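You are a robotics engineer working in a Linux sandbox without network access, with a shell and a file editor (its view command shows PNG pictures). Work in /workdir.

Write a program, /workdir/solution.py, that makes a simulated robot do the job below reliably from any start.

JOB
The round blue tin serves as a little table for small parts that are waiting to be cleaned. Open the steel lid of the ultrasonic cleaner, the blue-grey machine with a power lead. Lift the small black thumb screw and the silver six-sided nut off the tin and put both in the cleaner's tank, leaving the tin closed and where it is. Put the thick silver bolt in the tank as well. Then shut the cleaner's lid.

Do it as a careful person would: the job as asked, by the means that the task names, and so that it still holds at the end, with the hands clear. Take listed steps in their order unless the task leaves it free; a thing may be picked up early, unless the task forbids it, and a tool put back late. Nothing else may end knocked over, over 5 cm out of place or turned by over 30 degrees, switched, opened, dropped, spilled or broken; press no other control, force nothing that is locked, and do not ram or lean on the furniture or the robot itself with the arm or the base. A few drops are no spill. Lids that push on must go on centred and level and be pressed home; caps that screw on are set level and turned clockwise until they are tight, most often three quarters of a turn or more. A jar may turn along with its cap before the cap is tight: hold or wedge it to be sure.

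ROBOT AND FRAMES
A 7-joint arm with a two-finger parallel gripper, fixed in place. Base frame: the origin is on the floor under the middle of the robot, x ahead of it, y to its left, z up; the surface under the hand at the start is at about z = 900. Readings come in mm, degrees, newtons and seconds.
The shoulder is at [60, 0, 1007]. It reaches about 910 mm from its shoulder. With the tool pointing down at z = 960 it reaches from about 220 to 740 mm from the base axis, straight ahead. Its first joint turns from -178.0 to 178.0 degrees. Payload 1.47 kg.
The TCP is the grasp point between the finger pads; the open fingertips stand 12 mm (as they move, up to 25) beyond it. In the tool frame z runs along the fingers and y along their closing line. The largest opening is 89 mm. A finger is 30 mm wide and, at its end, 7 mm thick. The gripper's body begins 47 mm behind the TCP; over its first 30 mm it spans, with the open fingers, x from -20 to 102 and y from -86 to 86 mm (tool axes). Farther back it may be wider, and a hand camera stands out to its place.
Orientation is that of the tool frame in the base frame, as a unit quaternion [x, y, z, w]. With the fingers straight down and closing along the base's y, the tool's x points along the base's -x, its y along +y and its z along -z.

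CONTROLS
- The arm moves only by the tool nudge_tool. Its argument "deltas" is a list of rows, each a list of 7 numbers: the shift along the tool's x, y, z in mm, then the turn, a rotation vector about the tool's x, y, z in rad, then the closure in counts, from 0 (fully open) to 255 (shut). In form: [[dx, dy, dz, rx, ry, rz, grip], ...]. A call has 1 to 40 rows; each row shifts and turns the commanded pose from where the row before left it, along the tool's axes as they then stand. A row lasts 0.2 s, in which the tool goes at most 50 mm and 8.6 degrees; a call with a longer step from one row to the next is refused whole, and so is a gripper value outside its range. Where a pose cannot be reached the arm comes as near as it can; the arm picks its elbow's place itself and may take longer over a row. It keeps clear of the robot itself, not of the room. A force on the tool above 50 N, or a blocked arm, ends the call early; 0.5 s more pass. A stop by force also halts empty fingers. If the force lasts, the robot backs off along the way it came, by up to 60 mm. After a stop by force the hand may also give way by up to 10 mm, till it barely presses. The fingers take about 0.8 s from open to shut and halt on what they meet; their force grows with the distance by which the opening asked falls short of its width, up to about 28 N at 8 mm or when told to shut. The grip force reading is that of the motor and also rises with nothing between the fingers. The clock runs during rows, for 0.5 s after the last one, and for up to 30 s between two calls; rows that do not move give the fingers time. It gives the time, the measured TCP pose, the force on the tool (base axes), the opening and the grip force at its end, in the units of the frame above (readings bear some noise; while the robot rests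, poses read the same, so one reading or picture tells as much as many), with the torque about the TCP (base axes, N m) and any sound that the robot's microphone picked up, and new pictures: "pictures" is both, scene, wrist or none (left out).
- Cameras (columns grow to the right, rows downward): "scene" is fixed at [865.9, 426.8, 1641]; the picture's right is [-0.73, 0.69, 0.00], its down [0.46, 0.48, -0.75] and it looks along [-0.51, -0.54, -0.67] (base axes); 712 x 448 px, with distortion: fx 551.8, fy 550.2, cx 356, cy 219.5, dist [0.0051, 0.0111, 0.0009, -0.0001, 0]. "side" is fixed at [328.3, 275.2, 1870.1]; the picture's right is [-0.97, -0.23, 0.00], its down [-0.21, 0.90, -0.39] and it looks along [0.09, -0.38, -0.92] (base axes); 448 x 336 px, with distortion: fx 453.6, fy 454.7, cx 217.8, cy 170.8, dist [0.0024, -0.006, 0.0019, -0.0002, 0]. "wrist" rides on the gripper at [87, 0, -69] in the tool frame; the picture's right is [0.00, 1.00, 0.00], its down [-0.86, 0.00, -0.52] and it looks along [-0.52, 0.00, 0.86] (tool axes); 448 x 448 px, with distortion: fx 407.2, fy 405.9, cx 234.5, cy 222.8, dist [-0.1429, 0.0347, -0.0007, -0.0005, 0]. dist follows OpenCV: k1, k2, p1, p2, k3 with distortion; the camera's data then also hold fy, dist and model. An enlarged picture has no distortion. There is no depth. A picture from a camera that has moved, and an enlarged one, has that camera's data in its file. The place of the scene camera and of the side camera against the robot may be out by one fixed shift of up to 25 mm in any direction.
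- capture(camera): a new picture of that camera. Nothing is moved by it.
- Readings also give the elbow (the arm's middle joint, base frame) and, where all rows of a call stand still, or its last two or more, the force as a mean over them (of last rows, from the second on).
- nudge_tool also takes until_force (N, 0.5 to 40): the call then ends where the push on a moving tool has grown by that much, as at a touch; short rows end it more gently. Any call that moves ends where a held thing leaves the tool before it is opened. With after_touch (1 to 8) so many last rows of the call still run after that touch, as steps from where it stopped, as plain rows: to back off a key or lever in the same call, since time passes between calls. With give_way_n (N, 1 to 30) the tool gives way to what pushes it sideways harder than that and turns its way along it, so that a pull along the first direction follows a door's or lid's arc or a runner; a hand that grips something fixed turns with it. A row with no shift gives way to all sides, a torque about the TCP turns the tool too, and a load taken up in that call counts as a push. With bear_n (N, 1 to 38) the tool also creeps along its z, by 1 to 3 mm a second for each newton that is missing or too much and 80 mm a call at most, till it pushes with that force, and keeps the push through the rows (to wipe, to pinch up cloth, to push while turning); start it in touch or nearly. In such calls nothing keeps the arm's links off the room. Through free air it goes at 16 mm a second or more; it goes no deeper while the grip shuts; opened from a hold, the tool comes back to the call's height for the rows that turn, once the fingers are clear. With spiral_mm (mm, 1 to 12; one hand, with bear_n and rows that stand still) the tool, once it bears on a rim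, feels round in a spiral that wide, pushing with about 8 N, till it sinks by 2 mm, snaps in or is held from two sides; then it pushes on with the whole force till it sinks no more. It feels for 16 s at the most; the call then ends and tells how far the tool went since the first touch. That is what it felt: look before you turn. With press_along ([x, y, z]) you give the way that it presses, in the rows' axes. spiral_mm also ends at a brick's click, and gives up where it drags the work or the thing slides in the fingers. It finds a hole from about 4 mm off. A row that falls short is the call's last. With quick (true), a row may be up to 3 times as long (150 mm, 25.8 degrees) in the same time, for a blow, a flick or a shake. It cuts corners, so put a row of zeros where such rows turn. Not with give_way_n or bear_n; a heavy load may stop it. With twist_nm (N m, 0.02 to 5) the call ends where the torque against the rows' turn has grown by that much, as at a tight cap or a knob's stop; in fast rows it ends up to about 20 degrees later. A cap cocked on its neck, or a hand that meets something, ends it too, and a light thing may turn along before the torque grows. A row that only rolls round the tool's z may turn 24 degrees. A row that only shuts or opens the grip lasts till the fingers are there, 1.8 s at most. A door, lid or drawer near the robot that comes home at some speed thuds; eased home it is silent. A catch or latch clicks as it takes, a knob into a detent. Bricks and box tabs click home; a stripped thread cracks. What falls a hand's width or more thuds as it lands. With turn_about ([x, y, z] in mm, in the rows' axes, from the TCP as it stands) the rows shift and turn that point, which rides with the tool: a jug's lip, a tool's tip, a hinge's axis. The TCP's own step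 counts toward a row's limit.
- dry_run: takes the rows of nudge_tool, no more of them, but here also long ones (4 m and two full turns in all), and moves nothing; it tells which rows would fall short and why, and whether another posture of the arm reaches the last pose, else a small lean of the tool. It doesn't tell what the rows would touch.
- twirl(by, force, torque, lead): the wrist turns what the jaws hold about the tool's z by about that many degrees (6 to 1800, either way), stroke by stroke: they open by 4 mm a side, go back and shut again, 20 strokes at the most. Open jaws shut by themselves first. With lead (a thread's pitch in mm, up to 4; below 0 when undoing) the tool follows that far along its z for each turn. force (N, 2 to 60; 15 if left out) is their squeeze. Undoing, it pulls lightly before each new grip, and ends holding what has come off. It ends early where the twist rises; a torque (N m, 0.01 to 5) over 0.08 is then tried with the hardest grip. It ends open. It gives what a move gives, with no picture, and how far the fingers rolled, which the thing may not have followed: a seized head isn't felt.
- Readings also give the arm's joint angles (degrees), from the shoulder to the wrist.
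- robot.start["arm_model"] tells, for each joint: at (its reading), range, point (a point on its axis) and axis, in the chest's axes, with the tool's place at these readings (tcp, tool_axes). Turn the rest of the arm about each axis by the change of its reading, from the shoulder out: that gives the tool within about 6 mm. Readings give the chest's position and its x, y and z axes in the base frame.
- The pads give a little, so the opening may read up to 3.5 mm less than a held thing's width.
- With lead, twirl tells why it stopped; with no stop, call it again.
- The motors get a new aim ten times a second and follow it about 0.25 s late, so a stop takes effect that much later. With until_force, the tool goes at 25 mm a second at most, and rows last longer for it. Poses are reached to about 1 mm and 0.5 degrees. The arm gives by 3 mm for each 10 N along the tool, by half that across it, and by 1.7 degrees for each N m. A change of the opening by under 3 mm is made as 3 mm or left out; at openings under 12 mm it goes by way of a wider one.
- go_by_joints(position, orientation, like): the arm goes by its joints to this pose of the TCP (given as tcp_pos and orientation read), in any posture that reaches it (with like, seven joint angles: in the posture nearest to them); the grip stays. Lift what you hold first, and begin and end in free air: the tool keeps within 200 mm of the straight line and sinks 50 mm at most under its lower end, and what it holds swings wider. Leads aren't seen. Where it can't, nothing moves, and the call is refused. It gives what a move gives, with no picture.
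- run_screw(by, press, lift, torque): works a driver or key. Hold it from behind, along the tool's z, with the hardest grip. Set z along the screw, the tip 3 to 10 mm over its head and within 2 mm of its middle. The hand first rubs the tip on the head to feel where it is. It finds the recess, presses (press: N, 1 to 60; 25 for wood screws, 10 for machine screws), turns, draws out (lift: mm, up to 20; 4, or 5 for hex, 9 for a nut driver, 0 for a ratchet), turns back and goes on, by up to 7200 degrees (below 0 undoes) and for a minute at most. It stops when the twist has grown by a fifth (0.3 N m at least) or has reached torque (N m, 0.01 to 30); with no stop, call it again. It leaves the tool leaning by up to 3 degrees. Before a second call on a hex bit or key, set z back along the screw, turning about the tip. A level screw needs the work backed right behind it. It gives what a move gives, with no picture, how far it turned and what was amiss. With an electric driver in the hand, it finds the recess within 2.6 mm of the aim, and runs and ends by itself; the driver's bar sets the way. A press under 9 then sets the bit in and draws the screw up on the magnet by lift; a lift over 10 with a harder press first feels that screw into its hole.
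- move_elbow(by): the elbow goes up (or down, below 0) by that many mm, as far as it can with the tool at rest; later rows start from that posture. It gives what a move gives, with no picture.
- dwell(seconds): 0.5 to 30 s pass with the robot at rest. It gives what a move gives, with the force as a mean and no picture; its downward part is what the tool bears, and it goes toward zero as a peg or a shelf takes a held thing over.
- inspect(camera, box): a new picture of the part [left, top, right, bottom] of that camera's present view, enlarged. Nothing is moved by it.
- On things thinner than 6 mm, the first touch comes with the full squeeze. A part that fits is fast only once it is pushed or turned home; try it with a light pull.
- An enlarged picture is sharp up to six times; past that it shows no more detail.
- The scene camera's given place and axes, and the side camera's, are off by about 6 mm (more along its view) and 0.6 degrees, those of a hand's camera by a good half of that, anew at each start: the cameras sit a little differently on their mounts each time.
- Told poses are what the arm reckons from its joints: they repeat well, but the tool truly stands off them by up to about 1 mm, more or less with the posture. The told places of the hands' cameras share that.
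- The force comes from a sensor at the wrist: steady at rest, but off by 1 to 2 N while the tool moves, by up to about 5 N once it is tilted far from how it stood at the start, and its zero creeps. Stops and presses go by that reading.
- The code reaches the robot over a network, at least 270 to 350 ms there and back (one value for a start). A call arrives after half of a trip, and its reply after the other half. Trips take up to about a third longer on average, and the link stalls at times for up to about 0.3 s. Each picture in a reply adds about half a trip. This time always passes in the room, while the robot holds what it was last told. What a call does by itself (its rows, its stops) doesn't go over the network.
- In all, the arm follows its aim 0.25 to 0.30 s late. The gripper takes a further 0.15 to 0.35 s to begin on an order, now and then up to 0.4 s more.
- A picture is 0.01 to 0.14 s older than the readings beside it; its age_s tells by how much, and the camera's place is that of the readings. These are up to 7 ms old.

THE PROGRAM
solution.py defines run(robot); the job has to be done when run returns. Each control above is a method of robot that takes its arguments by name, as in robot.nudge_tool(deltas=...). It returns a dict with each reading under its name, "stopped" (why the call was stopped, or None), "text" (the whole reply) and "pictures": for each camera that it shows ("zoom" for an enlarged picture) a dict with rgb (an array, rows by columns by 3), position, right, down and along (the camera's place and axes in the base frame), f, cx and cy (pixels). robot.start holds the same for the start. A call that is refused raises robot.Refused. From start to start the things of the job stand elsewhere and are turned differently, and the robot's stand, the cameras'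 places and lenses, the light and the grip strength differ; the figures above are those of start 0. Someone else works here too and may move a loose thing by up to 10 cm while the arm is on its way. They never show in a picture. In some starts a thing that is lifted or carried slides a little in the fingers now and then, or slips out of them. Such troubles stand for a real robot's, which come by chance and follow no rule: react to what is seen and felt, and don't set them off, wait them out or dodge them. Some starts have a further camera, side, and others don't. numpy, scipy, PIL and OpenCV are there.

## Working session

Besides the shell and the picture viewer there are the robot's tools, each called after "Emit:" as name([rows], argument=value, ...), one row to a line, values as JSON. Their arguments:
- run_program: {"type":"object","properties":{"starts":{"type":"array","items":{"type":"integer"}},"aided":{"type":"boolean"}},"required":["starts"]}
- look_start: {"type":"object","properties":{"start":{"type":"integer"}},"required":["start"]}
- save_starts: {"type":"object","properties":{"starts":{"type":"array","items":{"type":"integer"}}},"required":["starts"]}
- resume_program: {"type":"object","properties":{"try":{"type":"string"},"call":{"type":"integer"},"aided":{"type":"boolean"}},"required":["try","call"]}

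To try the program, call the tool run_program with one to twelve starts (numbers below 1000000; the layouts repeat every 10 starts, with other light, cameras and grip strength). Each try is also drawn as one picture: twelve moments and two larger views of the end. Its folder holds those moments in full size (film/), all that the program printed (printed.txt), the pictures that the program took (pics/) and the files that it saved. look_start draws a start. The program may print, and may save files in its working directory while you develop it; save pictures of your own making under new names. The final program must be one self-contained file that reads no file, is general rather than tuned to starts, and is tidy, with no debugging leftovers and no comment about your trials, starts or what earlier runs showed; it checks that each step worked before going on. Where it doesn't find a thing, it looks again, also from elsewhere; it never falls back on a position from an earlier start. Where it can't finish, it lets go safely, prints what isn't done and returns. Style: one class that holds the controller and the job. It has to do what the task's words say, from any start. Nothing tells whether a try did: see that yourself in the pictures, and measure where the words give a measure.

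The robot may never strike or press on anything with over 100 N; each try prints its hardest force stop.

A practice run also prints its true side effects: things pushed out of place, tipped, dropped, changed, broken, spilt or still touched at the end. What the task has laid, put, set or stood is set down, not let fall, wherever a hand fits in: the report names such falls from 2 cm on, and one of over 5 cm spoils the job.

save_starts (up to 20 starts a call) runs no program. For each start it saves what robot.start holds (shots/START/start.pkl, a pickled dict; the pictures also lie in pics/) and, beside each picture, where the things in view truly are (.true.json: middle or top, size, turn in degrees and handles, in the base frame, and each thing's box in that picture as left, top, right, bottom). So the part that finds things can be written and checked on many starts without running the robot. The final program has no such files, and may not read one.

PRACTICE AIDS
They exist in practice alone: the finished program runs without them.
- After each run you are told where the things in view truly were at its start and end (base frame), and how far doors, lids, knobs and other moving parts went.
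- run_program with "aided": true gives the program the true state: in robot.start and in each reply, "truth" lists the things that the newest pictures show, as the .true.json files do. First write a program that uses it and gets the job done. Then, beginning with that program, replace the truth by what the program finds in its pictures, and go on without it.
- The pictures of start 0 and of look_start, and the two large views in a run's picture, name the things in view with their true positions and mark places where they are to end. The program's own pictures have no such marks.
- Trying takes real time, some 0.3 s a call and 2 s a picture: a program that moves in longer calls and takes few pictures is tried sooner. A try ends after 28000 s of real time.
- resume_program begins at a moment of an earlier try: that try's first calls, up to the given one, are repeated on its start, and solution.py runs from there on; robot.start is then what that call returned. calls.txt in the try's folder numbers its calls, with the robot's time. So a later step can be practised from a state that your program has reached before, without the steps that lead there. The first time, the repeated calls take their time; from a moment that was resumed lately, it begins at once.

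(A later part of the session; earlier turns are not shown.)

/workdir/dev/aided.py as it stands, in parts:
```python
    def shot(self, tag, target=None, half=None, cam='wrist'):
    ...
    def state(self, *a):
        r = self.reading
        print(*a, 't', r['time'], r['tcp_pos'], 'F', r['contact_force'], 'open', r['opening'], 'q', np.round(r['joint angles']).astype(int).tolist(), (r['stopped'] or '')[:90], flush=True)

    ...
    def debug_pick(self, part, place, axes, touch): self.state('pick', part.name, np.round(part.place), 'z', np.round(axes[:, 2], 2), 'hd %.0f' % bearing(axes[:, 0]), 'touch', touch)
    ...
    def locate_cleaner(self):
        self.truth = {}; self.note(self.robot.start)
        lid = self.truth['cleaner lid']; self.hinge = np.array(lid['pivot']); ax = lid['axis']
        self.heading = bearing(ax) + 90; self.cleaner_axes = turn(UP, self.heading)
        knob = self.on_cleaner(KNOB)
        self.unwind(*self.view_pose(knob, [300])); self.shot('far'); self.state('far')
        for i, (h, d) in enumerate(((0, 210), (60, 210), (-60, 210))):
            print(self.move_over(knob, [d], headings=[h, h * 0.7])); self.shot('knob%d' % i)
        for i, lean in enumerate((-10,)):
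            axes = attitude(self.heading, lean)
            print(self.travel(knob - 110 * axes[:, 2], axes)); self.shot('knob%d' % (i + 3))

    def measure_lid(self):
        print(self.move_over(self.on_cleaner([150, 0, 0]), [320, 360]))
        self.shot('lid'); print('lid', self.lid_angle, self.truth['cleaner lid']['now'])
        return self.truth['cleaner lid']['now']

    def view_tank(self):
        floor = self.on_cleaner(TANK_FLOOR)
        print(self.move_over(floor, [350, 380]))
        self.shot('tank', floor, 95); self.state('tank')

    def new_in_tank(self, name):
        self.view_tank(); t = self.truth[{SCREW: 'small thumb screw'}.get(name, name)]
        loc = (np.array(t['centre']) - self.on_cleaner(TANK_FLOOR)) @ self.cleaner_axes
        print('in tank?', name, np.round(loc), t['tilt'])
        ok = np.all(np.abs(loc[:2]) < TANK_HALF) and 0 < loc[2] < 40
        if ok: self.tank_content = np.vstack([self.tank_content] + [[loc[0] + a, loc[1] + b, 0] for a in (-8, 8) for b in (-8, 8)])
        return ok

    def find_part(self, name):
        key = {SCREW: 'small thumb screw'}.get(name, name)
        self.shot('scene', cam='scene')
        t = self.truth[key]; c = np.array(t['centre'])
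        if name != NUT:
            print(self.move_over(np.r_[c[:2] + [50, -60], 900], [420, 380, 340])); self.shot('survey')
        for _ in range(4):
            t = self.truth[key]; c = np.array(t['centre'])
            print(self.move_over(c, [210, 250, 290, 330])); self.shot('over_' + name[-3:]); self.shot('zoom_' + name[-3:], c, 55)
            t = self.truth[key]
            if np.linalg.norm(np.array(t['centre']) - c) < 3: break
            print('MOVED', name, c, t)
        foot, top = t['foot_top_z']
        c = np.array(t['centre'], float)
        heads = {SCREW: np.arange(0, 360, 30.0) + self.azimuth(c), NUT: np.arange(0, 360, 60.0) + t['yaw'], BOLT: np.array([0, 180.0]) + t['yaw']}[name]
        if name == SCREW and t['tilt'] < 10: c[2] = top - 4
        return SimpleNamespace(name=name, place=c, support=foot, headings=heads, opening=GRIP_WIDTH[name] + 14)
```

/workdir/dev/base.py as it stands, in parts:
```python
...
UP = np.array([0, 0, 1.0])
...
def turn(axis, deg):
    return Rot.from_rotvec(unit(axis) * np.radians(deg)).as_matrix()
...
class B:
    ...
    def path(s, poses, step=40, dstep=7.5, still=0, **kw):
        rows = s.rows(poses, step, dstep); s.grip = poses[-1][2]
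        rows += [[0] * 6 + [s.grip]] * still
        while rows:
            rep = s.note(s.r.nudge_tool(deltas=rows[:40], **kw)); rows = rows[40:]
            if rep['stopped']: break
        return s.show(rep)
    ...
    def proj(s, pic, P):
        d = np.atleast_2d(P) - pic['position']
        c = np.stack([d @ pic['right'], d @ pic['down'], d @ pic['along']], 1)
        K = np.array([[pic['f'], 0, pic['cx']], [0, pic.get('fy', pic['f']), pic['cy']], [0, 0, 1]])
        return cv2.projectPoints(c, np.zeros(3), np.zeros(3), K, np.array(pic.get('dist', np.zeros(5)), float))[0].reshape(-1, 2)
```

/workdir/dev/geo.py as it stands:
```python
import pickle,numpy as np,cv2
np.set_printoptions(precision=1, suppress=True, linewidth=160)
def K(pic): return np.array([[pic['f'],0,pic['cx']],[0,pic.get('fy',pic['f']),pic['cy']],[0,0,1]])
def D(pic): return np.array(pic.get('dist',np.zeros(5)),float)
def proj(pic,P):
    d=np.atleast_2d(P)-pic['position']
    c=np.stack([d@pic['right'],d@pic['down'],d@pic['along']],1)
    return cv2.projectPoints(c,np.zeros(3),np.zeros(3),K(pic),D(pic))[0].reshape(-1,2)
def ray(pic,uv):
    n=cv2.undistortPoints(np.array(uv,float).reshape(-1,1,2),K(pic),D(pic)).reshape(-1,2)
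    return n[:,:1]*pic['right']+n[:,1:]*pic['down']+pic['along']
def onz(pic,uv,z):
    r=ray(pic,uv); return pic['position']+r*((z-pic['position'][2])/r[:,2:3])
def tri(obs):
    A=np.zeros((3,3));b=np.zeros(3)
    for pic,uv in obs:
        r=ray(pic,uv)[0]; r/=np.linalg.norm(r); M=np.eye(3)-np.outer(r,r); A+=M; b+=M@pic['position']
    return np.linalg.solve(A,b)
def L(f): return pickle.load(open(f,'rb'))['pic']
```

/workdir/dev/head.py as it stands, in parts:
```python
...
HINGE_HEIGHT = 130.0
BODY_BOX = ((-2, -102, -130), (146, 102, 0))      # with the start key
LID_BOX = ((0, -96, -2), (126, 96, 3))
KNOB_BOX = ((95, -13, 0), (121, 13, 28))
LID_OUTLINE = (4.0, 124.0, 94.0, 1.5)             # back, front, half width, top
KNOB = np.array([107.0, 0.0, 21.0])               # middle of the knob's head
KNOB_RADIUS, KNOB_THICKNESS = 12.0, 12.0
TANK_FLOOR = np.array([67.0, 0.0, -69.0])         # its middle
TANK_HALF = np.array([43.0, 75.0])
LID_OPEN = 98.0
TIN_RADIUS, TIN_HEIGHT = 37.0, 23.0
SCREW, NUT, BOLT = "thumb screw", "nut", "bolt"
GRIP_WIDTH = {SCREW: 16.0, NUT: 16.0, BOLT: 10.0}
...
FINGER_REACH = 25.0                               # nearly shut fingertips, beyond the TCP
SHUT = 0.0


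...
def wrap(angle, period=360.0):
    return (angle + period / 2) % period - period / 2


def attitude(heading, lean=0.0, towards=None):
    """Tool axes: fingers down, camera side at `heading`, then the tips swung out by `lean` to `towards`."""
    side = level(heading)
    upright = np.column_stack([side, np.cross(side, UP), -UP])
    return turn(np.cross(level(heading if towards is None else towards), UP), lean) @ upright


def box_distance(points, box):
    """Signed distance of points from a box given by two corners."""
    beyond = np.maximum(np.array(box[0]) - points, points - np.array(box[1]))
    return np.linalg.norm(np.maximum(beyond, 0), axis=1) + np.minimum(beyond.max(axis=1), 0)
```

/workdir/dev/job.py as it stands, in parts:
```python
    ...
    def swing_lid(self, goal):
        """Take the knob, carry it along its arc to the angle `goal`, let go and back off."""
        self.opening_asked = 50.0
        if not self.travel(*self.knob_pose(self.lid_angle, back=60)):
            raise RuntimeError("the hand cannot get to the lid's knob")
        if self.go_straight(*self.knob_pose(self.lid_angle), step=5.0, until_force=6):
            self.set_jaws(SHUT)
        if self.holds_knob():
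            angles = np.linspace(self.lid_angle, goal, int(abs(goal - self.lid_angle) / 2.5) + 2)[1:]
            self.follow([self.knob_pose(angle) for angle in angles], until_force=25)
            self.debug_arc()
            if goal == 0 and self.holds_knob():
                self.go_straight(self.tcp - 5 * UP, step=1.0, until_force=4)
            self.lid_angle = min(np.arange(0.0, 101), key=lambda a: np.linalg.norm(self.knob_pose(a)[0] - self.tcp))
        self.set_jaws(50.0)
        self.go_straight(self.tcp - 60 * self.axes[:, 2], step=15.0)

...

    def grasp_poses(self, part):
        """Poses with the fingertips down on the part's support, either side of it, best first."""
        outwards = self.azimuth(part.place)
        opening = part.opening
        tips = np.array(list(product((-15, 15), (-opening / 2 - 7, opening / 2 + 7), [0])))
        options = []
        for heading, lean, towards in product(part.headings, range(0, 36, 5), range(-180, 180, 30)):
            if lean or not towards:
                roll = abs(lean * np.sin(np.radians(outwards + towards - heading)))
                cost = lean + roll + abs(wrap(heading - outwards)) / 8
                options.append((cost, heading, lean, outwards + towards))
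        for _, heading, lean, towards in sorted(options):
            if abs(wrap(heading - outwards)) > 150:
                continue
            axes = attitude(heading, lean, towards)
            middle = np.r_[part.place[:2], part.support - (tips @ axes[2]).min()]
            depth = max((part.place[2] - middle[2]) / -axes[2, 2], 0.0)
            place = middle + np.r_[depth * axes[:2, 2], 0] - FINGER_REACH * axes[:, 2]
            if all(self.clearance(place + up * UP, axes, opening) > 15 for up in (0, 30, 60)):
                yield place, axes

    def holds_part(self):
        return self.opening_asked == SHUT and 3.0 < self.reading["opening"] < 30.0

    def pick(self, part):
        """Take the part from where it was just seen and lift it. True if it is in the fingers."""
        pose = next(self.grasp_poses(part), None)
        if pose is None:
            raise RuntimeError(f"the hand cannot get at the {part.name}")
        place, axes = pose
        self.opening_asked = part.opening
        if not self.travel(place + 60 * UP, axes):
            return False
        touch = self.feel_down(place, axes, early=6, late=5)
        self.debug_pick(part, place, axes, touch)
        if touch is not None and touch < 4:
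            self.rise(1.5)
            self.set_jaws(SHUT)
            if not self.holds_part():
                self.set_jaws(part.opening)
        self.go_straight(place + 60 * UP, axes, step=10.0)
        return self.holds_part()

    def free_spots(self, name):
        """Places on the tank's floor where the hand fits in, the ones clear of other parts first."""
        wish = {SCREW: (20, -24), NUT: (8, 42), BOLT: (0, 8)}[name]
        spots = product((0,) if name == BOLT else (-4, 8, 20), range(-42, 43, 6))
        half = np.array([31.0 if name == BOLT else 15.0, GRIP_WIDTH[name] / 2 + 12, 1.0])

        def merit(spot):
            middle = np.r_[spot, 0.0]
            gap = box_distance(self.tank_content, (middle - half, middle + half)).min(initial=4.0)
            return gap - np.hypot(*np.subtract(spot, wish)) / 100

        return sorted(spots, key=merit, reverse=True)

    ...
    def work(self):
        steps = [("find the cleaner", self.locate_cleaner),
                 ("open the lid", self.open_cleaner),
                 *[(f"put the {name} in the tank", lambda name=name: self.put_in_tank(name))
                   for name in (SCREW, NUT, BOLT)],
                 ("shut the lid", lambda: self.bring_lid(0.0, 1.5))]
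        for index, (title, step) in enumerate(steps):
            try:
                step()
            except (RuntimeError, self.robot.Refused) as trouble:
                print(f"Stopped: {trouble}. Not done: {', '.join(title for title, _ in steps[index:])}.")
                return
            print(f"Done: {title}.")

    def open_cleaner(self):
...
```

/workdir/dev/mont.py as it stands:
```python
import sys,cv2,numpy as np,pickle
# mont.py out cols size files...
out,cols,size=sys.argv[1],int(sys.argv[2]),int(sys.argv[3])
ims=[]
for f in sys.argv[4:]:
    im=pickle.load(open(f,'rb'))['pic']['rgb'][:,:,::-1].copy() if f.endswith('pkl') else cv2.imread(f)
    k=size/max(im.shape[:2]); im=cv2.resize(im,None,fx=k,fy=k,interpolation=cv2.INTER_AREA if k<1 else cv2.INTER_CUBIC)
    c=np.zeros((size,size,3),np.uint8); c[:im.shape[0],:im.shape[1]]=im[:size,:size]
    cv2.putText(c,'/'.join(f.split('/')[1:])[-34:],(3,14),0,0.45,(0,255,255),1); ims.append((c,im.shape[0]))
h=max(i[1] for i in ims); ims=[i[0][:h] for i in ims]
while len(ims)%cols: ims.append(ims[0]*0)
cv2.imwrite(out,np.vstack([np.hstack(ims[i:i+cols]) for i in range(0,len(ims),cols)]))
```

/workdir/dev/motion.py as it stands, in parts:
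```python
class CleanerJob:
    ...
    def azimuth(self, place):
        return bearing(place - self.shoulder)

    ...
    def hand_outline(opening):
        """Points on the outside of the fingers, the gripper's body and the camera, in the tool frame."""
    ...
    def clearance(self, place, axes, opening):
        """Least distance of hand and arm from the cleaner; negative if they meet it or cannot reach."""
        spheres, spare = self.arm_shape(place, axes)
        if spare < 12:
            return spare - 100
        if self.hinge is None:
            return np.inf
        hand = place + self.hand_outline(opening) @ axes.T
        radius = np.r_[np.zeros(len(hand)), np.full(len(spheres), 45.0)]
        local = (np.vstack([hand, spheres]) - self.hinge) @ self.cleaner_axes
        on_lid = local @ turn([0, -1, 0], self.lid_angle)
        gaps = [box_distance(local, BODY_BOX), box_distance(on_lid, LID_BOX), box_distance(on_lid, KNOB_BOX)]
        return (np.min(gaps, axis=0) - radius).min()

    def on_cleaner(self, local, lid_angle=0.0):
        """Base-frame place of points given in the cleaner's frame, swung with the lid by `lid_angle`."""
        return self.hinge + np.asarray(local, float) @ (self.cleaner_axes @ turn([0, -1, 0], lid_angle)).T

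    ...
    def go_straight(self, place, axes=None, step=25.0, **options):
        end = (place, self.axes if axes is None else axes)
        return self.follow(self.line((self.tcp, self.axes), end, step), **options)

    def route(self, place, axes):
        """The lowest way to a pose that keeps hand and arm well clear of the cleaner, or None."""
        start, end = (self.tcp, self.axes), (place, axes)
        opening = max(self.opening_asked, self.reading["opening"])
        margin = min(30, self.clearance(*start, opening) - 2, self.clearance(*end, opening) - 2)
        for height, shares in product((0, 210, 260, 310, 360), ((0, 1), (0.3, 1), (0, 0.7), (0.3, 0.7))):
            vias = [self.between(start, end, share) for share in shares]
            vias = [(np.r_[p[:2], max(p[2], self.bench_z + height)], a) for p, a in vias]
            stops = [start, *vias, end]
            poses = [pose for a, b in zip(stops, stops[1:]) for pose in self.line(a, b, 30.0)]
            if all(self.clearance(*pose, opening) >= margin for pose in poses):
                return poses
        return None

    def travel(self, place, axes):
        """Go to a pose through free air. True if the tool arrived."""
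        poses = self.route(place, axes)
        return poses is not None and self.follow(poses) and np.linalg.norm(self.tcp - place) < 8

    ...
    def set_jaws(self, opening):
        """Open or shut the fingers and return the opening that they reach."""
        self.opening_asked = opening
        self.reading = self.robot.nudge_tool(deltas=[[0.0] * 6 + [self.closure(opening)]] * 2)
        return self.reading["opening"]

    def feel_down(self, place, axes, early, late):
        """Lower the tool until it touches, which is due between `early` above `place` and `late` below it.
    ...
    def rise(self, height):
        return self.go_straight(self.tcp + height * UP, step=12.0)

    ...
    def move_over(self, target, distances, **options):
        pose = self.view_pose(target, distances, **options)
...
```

Emit:
run_program(starts=[6,8], aided=true)

```text
start 6: the program ran to its end; ended at 202 s after 84 calls; force stops 0; side effects: none; picture: runs/006_start6/film.png
truly, at the start (base frame, mm): cleaner lid middle [326.0, -234.0, 1030.0], turned to -0.0 degrees (shut 0.0, open 100.0); small thumb screw middle [484.0, -436.0, 936.0], turned 45.0 degrees; nut middle [509.0, -410.0, 927.0], turned 45.0 degrees; bolt middle [254.0, -466.0, 909.0], turned 33.0 degrees; paste wax tin middle [495.0, -424.0, 910.0], turned 45.0 degrees; cleaner start key middle [405.0, -254.0, 972.0], slid to -0.0 (shut 0.0, open 3.0); cleaner plug middle [94.0, -349.0, 952.0], turned 45.0 degrees
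truly, at the end (base frame, mm): cleaner lid middle [326.0, -234.0, 1030.0], turned to -0.0 degrees (shut 0.0, open 100.0); small thumb screw middle [321.0, -265.0, 974.0], turned 45.0 degrees; cleaner tank middle [325.0, -233.0, 992.0], turned 45.0 degrees; nut middle [361.0, -210.0, 965.0], turned 15.0 degrees; bolt middle [330.0, -229.0, 970.0], turned 134.0 degrees; paste wax tin middle [495.0, -424.0, 910.0], turned 45.0 degrees; cleaner start key middle [405.0, -254.0, 972.0], slid to -0.0 (shut 0.0, open 3.0); cleaner lead middle [195.0, -375.0, 914.0]; wax tin lid middle [495.0, -424.0, 919.0], turned 45.0 degrees; cleaner plug middle [94.0, -349.0, 952.0], turned 45.0 degrees; nuts drawer middle [14.0, -445.0, 1027.0], slid to 0.0 (shut 0.0, open 85.0)
truly, parts that move: cleaner lid turns from 0 (shut) to 100 (open) degrees: -0 at the start, -0 to 98.8 on the way, -0 at the end; cleaner start key slides from 0 (shut) to 3 (open) mm: -0 at the start, -0 to -0 on the way, -0 at the end; nuts drawer slides from 0 (shut) to 85 (open) mm: 0 at the start, 0 to 0 on the way, 0 at the end; shims drawer slides from 0 (shut) to 85 (open) mm: 0 at the start, 0 to 0 on the way, 0 at the end; swivels drawer slides from 0 (shut) to 85 (open) mm: 0 at the start, 0 to 0 on the way, 0 at the end; washers drawer slides from 0 (shut) to 85 (open) mm: 0 at the start, 0 to 0 on the way, 0 at the end; studs drawer slides from 0 (shut) to 85 (open) mm: 0 at the start, 0 to 0 on the way, 0 at the end; kitchen scale tare button slides from 0 (shut) to 2 (open) mm: -0 at the start, -0 to -0 on the way, -0 at the end
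8.8 q [-41, -35, 0, 108, 0, 86, 0] 
True
True
True
True
Done: find the cleaner.
arc t 38.3 [248.5, -156.7, 1152.1] F [-0.9, -0.1, 4.8] open 24.0 q [-18, -60, -8, 135, -14, 86, 21] 
True
lid 97.0 98.8
True
tank t 48.1 [284.8, -197.8, 1214.1] F [-0.4, -0.1, -0.1] open 88.8 q [-17, -47, -11, 120, -14, 86, 14] 
Done: open the lid.
True
True
pick thumb screw [ 484. -436.  946.] z [ 0.  0. -1.] hd -46 touch 0.20000000000004547 t 65.9 [483.9, -436.9, 948.2] F [-0.3, -0.1, 0.6] open 29.7 q [-24, 31, -30, 82, 16, 72, -9] stopped in row 8: the force on the tool changed by as much as was asked; the commanded pos
place ('thumb screw', 20, -24) touch 3.5 t 82.4 [321.9, -265.4, 989.5] F [-0.3, 1.1, 1.2] open 15.9 q [-16, -22, -26, 132, -10, 68, 9] stopped in row 8: the force on the tool changed by as much as was asked; the commanded pos
True
tank t 89.9 [284.4, -198.5, 1215.1] F [-0.5, 0.1, -0.2] open 88.5 q [-17, -47, -11, 120, -14, 86, 14] 
in tank? thumb screw [ 19. -25.  13.] 0
Done: put the thumb screw in the tank.
True
pick nut [ 509. -410.  927.] z [ 0.  0. -1.] hd -15 touch 0.20000000000004547 t 104.8 [509.0, -410.2, 948.2] F [0.0, 0.7, 0.5] open 29.7 q [-23, 30, -26, 82, 14, 71, -35] stopped in row 8: the force on the tool changed by as much as was asked; the commanded pos
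place ('nut', 8, 42) touch 4.423587092621233 t 121.1 [355.3, -215.8, 989.2] F [-0.7, 0.0, 0.2] open 15.9 q [-19, -23, -24, 136, 10, 65, -1] stopped in row 8: the force on the tool changed by as much as was asked; the commanded pos
True
tank t 128.7 [285.0, -197.4, 1214.2] F [-1.0, 0.3, -0.4] open 88.5 q [-23, -47, -8, 120, -11, 84, 11] 
in tank? nut [ 9. 42.  4.] 0
Done: put the nut in the tank.
True
True
pick bolt [ 254. -466.  909.] z [ 0.  0. -1.] hd -147 touch 0.20000000000004547 t 148.2 [254.0, -465.5, 925.2] F [-0.6, 0.3, 0.3] open 23.7 q [-38, 10, -31, 113, 6, 58, 75] stopped in row 7: the force on the tool changed by as much as was asked; the commanded pos
place ('bolt', 0, 6) touch 1.2999999999999545 t 166.7 [329.0, -228.3, 987.3] F [-0.4, -0.1, 0.2] open 9.6 q [-18, -25, -20, 136, -9, 68, 13] stopped in row 9: the force on the tool changed by as much as was asked; the commanded pos
True
tank t 174.3 [284.8, -198.6, 1214.4] F [-0.8, 0.4, -0.5] open 88.8 q [-19, -47, -10, 120, -13, 85, 13] 
in tank? bolt [0. 6. 9.] 0
Done: put the bolt in the tank.
arc t 191.6 [353.9, -262.2, 1068.5] F [-7.5, 1.5, -0.9] open 24.0 q [-15, -8, -25, 107, -3, 91, 6] 
True
lid 0.0 -0.0
Done: shut the lid.

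start 8: the program ran to its end; ended at 209 s after 111 calls; force stops 0; side effects: none; picture: runs/006_start8/film.png
truly, at the start (base frame, mm): cleaner lid middle [397.0, -163.0, 1030.0], turned to -0.0 degrees (shut 0.0, open 100.0); small thumb screw middle [555.0, -365.0, 936.0], turned 45.0 degrees; nut middle [580.0, -339.0, 927.0], turned 45.0 degrees; bolt middle [482.0, -248.0, 909.0], turned -133.0 degrees; paste wax tin middle [566.0, -354.0, 910.0], turned 45.0 degrees
truly, at the end (base frame, mm): cleaner lid middle [341.0, -107.0, 1097.0], turned to 98.9 degrees (shut 0.0, open 100.0); small thumb screw middle [395.0, -195.0, 974.0], turned 36.0 degrees; cleaner tank middle [396.0, -163.0, 992.0], turned 45.0 degrees; nut middle [432.0, -139.0, 965.0], turned 15.0 degrees; bolt middle [480.0, -246.0, 909.0], turned -136.0 degrees; paste wax tin middle [566.0, -353.0, 910.0], turned 45.0 degrees; cleaner start key middle [476.0, -183.0, 972.0], slid to -0.0 (shut 0.0, open 3.0); cleaner plug middle [165.0, -278.0, 952.0], turned 45.0 degrees; cleaner lead middle [266.0, -304.0, 914.0]; nuts drawer middle [85.0, -375.0, 1027.0], slid to 0.0 (shut 0.0, open 85.0); shims drawer middle [85.0, -375.0, 982.0], slid to 0.0 (shut 0.0, open 85.0); wax tin lid middle [566.0, -353.0, 919.0], turned 45.0 degrees; swivels drawer middle [85.0, -375.0, 937.0], slid to 0.0 (shut 0.0, open 85.0)
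truly, parts that move: cleaner lid turns from 0 (shut) to 100 (open) degrees: -0 at the start, -0 to 98.9 on the way, 98.9 at the end; cleaner start key slides from 0 (shut) to 3 (open) mm: -0 at the start, -0 to -0 on the way, -0 at the end; nuts drawer slides from 0 (shut) to 85 (open) mm: 0 at the start, 0 to 0 on the way, 0 at the end; shims drawer slides from 0 (shut) to 85 (open) mm: 0 at the start, 0 to 0 on the way, 0 at the end; swivels drawer slides from 0 (shut) to 85 (open) mm: 0 at the start, 0 to 0 on the way, 0 at the end; washers drawer slides from 0 (shut) to 85 (open) mm: 0 at the start, 0 to 0 on the way, 0 at the end; studs drawer slides from 0 (shut) to 85 (open) mm: 0 at the start, 0 to 0 on the way, 0 at the end; kitchen scale tare button slides from 0 (shut) to 2 (open) mm: -0 at the start, -0 to -0 on the way, -0 at the end
 947.9] F [-0.3, 0.2, 0.7] open 29.7 q [-23, 31, -18, 80, 10, 71, -6] stopped in row 8: the force on the tool changed by as much as was asked; the commanded pos
place ('thumb screw', 20, -24) touch 3.1000000000000227 t 80.8 [394.1, -194.1, 989.1] F [0.4, 0.2, 0.6] open 16.4 q [-14, -18, -14, 131, -5, 66, 20] stopped in row 8: the force on the tool changed by as much as was asked; the commanded pos
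True
tank t 87.5 [346.4, -139.2, 1214.6] F [-0.4, -0.1, -0.3] open 88.9 q [-10, -43, -8, 119, -9, 82, 8] 
in tank? thumb screw [ 22. -24.  13.] 0
Done: put the thumb screw in the tank.
True
pick nut [ 580. -339.  927.] z [ 0.  0. -1.] hd -15 touch 0.0 t 102.2 [580.0, -338.9, 948.0] F [-0.7, 0.0, 0.8] open 29.7 q [-19, 32, -20, 78, 10, 72, -24] stopped in row 8: the force on the tool changed by as much as was asked; the commanded pos
place ('nut', 8, 42) touch 4.023587092621142 t 118.4 [427.2, -143.9, 988.8] F [-0.3, -0.2, 0.5] open 16.1 q [-12, -20, -16, 136, 14, 59, 11] stopped in row 8: the force on the tool changed by as much as was asked; the commanded pos
True
tank t 125.1 [347.6, -138.3, 1214.5] F [-0.5, -0.2, -0.3] open 88.9 q [-13, -43, -6, 118, -7, 82, 7] 
in tank? nut [ 9. 42.  4.] 0
Done: put the nut in the tank.
True
True
pick bolt [ 482. -248.  909.] z [-0.21  0.37 -0.91] hd 45 touch -0.6180991920845145 t 142.9 [487.4, -257.4, 931.6] F [-0.3, -0.3, 0.7] open 23.4 q [-20, 28, -21, 86, 18, 92, -91] stopped in row 6: the force on the tool changed by as much as was asked; the commanded pos
True
tank t 154.5 [348.0, -137.6, 1214.6] F [-0.4, -0.3, -0.5] open 88.9 q [-18, -43, -4, 119, -4, 82, 4] 
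in tank? bolt [118.   0. -52.] 0
True
True
True
tank t 165.2 [347.1, -139.1, 1215.0] F [-0.4, -0.1, -0.1] open 88.9 q [-18, -42, -4, 118, -5, 82, 4] 
in tank? bolt [118.   0. -52.] 0
True
True
True
tank t 175.9 [347.8, -137.8, 1213.8] F [-0.4, -0.1, -0.4] open 88.9 q [-17, -42, -4, 119, -5, 82, 5] 
in tank? bolt [118.   0. -52.] 0
True
True
True
tank t 186.5 [347.5, -137.8, 1214.8] F [-0.4, 0.0, -0.3] open 88.9 q [-17, -43, -4, 119, -5, 82, 5] 
in tank? bolt [118.   0. -52.] 0
True
True
True
tank t 197.2 [347.6, -137.9, 1214.6] F [-0.7, -0.1, -0.2] open 88.9 q [-18, -43, -4, 119, -4, 82, 4] 
in tank? bolt [118.   0. -52.] 0
True
True
True
tank t 208.0 [347.2, -138.7, 1214.6] F [-0.4, 0.3, -0.4] open 88.9 q [-17, -43, -4, 119, -5, 82, 4] 
in tank? bolt [118.   0. -52.] 0
Stopped: the bolt did not get into the tank. Not done: put the bolt in the tank, shut the lid.
```

```bash
cd /workdir; sed -n 62,90p runs/006_start8/calls.txt | cut -c1-150; ls runs/006_start8/*.pkl | xargs -n1 basename | tr '\n' ' '; R=runs/006_start8; python3 dev/mont.py m.png 4 448 $R/0{1,2,3,4,5,6,7,9}*.pkl $R/1{0,1,2,5,6,8}*.pkl $R/2{0,5}*.pkl
```

```text
62 132.7 s inspect
63 137.7 s nudge_tool
64 140.8 s nudge_tool
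65 142.9 s nudge_tool
66 144.0 s nudge_tool
67 145.9 s nudge_tool
68 147.9 s nudge_tool
69 150.0 s nudge_tool
70 154.5 s nudge_tool
71 154.9 s inspect
72 155.4 s capture
73 158.3 s nudge_tool
74 158.7 s capture
75 161.2 s nudge_tool
76 161.6 s capture
77 162.2 s inspect
78 165.2 s nudge_tool
79 165.6 s inspect
80 166.1 s capture
81 169.1 s nudge_tool
82 169.4 s capture
83 172.0 s nudge_tool
84 172.3 s capture
85 172.9 s inspect
86 175.9 s nudge_tool
87 176.3 s inspect
88 176.8 s capture
89 179.8 s nudge_tool
90 180.1 s capture
01_far.pkl 02_knob0.pkl 03_knob1.pkl 04_knob2.pkl 05_knob3.pkl 06_lid.pkl 07_tank.pkl 08_scene.pkl 09_survey.pkl 10_over_rew.pkl 11_zoom_rew.pkl 12_tank.pkl 13_scene.pkl 14_over_nut.pkl 15_zoom_nut.pkl 16_tank.pkl 17_scene.pkl 18_survey.pkl 19_over_olt.pkl 20_zoom_olt.pkl 21_tank.pkl 22_scene.pkl 23_survey.pkl 24_over_olt.pkl 25_zoom_olt.pkl 26_tank.pkl 27_scene.pkl 28_survey.pkl 29_over_olt.pkl 30_zoom_olt.pkl 31_tank.pkl 32_scene.pkl 33_survey.pkl 34_over_olt.pkl 35_zoom_olt.pkl 36_tank.pkl 37_scene.pkl 38_survey.pkl 39_over_olt.pkl 40_zoom_olt.pkl 41_tank.pkl 42_scene.pkl 43_survey.pkl 44_over_olt.pkl 45_zoom_olt.pkl 46_tank.pkl 
```

View /workdir/m.png

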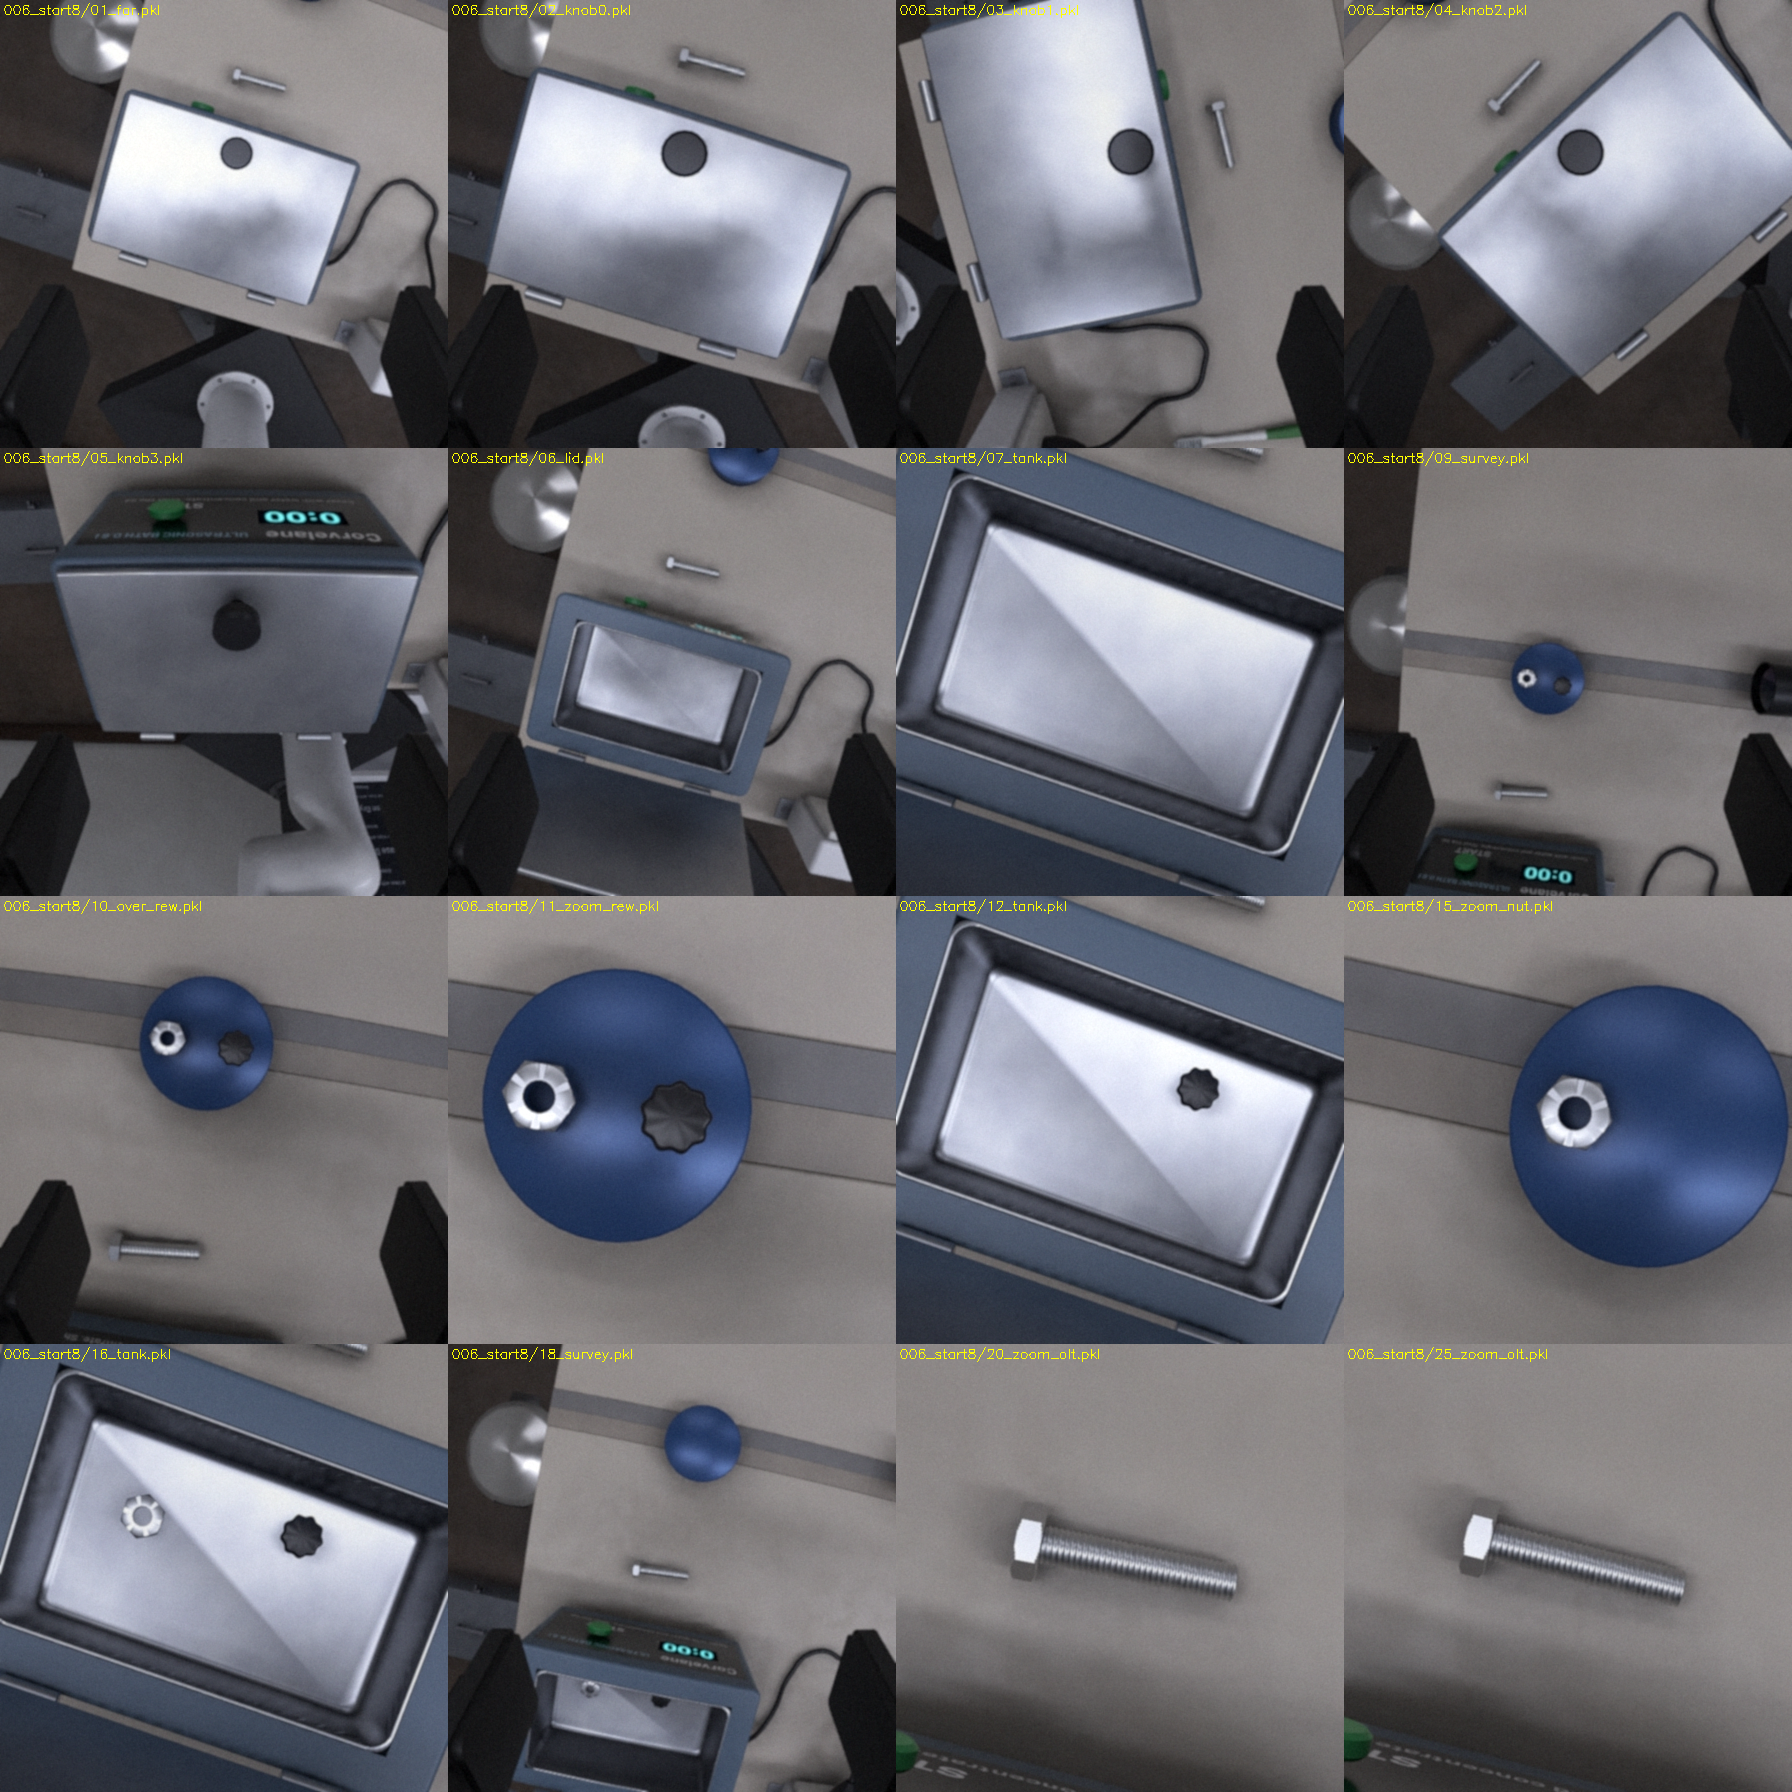

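```bash
cd /workdir; cat > t.py <<'E'
import sys,glob; sys.path.insert(0,'dev')
from geo import *
from base import turn,UP
ims=[]
for f,z in [('runs/006_start8/02_knob0.pkl',1032),('runs/006_start6/02_knob0.pkl',1032),('runs/006_start8/07_tank.pkl',1026),('runs/006_start8/07_tank.pkl',961)]:
    d=pickle.load(open(f,'rb')); pic=d['pic']; lid=d['truth']['cleaner lid']; piv=np.array(lid['pivot']); hd=np.degrees(np.arctan2(lid['axis'][1],lid['axis'][0]))+90; A=turn(UP,hd)
    k=3.5
    X,Y=np.meshgrid(np.arange(-20,160,1/k),np.arange(-110,110,1/k))
    P=piv+np.stack([X,Y,X*0+z-1030],-1).reshape(-1,3)@A.T
    uv=proj(pic,P).reshape(*X.shape,2).astype(np.float32)
    im=cv2.remap(pic['rgb'][:,:,::-1].copy(),uv,None,cv2.INTER_CUBIC)
    for x in range(-20,160,10):
        for y in range(-110,110,10):
            cv2.circle(im,(int((x+20)*k),int((y+110)*k)),2 if x%50==0 and y%50==0 else 1,(0,0,255),-1)
    ims.append(im)
print(d['truth']['cleaner tank'])
cv2.imwrite('m.png',np.vstack([np.hstack(ims[:2]),np.hstack(ims[2:])]))
E
python3 t.py
```

```text
{'name': 'cleaner tank', 'centre': [396.0, -163.0, 992.0], 'size': [158.0, 94.0, 69.0], 'yaw': 45.0, 'tilt': 0, 'foot_top_z': [957.0, 1026.0]}
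```

View /workdir/m.png

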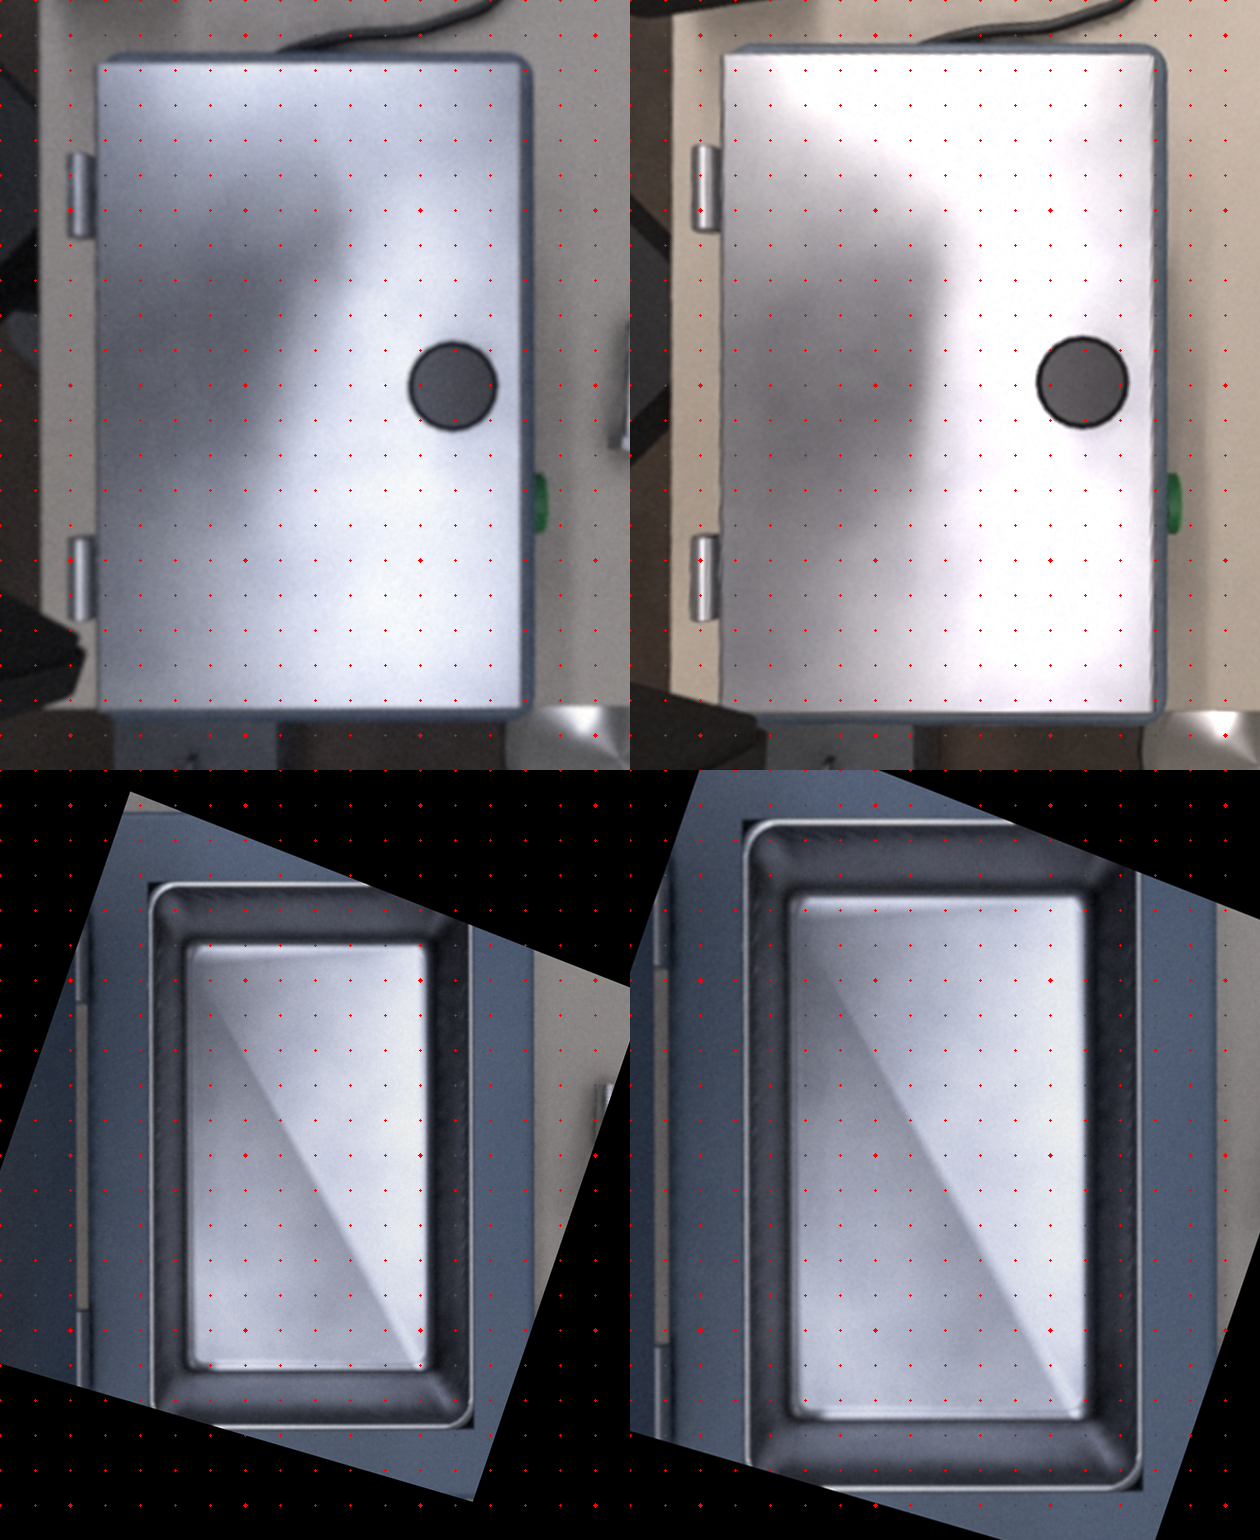

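```bash
cd /workdir; python3 - <<'E'
s=open('dev/head.py').read()
s=s.replace('''BODY_BOX = ((-2, -102, -130), (146, 102, 0))      # with the start key
LID_BOX = ((0, -96, -2), (126, 96, 3))
KNOB_BOX = ((95, -13, 0), (121, 13, 28))
LID_OUTLINE = (4.0, 124.0, 94.0, 1.5)             # back, front, half width, top
KNOB = np.array([107.0, 0.0, 21.0]) ''','''BODY_BOX = ((-3, -100, -130), (133, 100, -3))
KEY_BOX = ((133, 28, -72), (147, 56, -44))        # the start key, with room round it
LID_BOX = ((0, -94, -3), (129, 94, 3))
KNOB_BOX = ((95, -13, 0), (121, 13, 28))
LID_OUTLINE = (6.5, 128.0, 93.0, 2.0)             # back, front, half width, top
KNOB = np.array([108.0, 0.0, 21.0]) ''')
s=s.replace("np.array([43.0, 75.0])","np.array([42.0, 75.0])")
open('dev/head.py','w').write(s)
s=open('dev/motion.py').read()
s=s.replace("np.full(len(spheres), 45.0)","np.full(len(spheres), 55.0)")
s=s.replace('''        gaps = [box_distance(local, BODY_BOX), box_distance(on_lid, LID_BOX), box_distance(on_lid, KNOB_BOX)]
''','''        gaps = [box_distance(local, BODY_BOX), box_distance(local, KEY_BOX),
                box_distance(on_lid, LID_BOX), box_distance(on_lid, KNOB_BOX)]
''')
s=s.replace('''        margin = min(30, self.clearance(*start, opening) - 2, self.clearance(*end, opening) - 2)
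        for height, shares in product((0, 210, 260, 310, 360), ((0, 1), (0.3, 1), (0, 0.7), (0.3, 0.7))):
''','''        room = min(self.clearance(*start, opening), self.clearance(*end, opening)) - 2
        for margin, height, shares in product((min(room, 30), min(room, 5)), (0, 210, 260, 310, 360),
                                              ((0, 1), (0.3, 1), (0, 0.7), (0.3, 0.7))):
''')
open('dev/motion.py','w').write(s)
s=open('dev/job.py').read()
a=s.index('    def grasp_poses'); b=s.index('    def holds_part')
s=s[:a]+'''    def plan_grasp(self, part):
        """The most upright pose that has the fingertips down either side of the part, and the grip that it uses."""
        outwards = self.azimuth(part.place)
        options = []
        for grip, lean, towards in product(part.grips, range(0, 37, 4), range(0, 360, 30)):
            swing = abs(wrap(grip.heading - outwards))
            if (lean or not towards) and swing < 150:
                roll = abs(lean * np.sin(np.radians(towards)))
                options.append((grip.cost + lean + roll + swing / 8, grip, lean, grip.heading + towards))
        for _, grip, lean, towards in sorted(options, key=lambda option: option[0]):
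            axes = attitude(grip.heading, lean, towards)
            (slope, roll, drop), opening = axes[2], grip.width + grip.play
            tip_height = 15 * abs(slope) + (opening / 2 + 7) * abs(roll)
            above_tips = part.place[2] - part.support - tip_height - LIFT_OFF
            across = np.clip(min(above_tips - 3, 0) / slope, -9, 9) if abs(slope) > 0.05 else 0.0
            depth = (above_tips - across * slope) / -drop
            place = part.place - axes @ [across, 0, FINGER_REACH - depth] - LIFT_OFF * UP
            if depth > 1.5 and self.clear_of_tin(part, place, axes, opening) and all(
                    self.clearance(place + up * UP, axes, opening) > 7 for up in (0, 30, 60)):
                return place, axes, grip
        raise RuntimeError(f"the hand cannot get at the {part.name}")

    def clear_of_tin(self, part, place, axes, opening):
        if self.tin is None or part.support > self.bench_z + 5:
            return True
        hand = place + self.hand_outline(opening) @ axes.T - self.tin
        return np.maximum(np.hypot(hand[:, 0], hand[:, 1]) - TIN_RADIUS, hand[:, 2]).min() > 2

'''+s[b:]
a=s.index('    def holds_part'); b=s.index('    def free_spots')
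s=s[:a]+'''    def holds_part(self):
        return self.opening_asked == SHUT and self.reading["opening"] > 3.0

    def pick(self, part):
        """Take the part from where it was just seen and lift it. True if it is in the fingers."""
        place, axes, grip = self.plan_grasp(part)
        self.set_jaws(grip.width + grip.play)
        if not self.travel(place + 60 * UP, axes):
            return False
        touch = self.feel_down(place, axes, early=6, late=8)
        self.debug_pick(part, place, axes, touch)
        if touch is not None and touch < 4:
            self.rise(LIFT_OFF)
            self.set_jaws(SHUT)
            self.state('grip')
            if not self.holds_part():
                self.set_jaws(grip.width + grip.play)
        self.go_straight(place + 60 * UP, axes, step=10.0)
        return self.holds_part()

'''+s[b:]
s=s.replace('''        self.opening_asked = 50.0
        if not self.travel(*self.knob''','''        self.set_jaws(50.0)
        if not self.travel(*self.knob''').replace("NUT: (8, 42)","NUT: (20, 42)")
open('dev/job.py','w').write(s)
s=open('dev/head.py').read()
s=s.replace("SHUT = 0.0\n","LIFT_OFF = 1.0                                    # fingertips above the support while they shut\nSHUT = 0.0\n")
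open('dev/head.py','w').write(s)
s=open('dev/aided.py').read()
s=s.replace("headings=heads, opening=GRIP_WIDTH[name] + 14)","grips=[SimpleNamespace(heading=h, width=GRIP_WIDTH[name], play=10 if name == BOLT else 13, cost=0) for h in heads])")
s=s.replace("        if name == SCREW and t['tilt']","        if name == BOLT: c[2] = foot + 6.7\n        if name == SCREW and t['tilt']")
s=s.replace("        self.shot('scene', cam='scene')\n        t = self.truth[key]","        self.shot('scene', cam='scene')\n        if key not in self.truth: self.shot('side', cam='side')\n        t = self.truth[key]")
s=s.replace("            print(self.move_over(c, [210, 250, 290, 330])); self.shot('over","            assert self.move_over(c, [210, 250, 290, 330]); self.shot('over").replace("print(self.move_over(knob, [d], headings=[h, h * 0.7]))","assert self.move_over(knob, [d], headings=[h, h * 0.7])").replace("print(self.travel(knob - 110 * axes[:, 2], axes))","assert self.travel(knob - 110 * axes[:, 2], axes)").replace("print(self.move_over(floor, [350, 380]))","assert self.move_over(floor, [350, 380])").replace("; self.state('tank')","").replace("print(self.move_over(self.on_cleaner([150, 0, 0]), [320, 360]))","assert self.move_over(self.on_cleaner([150, 0, 0]), [320, 360])").replace("print(self.move_over(np.r_[c[:2] + [50, -60], 900], [420, 380, 340]))","self.move_over(np.r_[c[:2] + [50, -60], 900], [420, 380, 340])")
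s=s.replace("(r['stopped'] or '')[:90]","(r['stopped'] or '')[18:45]")
s=s.replace("flush=True)","flush=True, file=open('log.txt', 'a'))").replace("        print('in tank?', name, np.round(loc), t['tilt'])","        self.state('in tank?', name, np.round(loc), t['tilt'])")
open('dev/aided.py','w').write(s)
s=open('dev/job.py').read()
s=s.replace('''            print(f"Done: {title}.")\n''','')
open('dev/job.py','w').write(s)
E
cat dev/{head,motion,aided,job,tail}.py > solution.py
```

```text
(no output)
```

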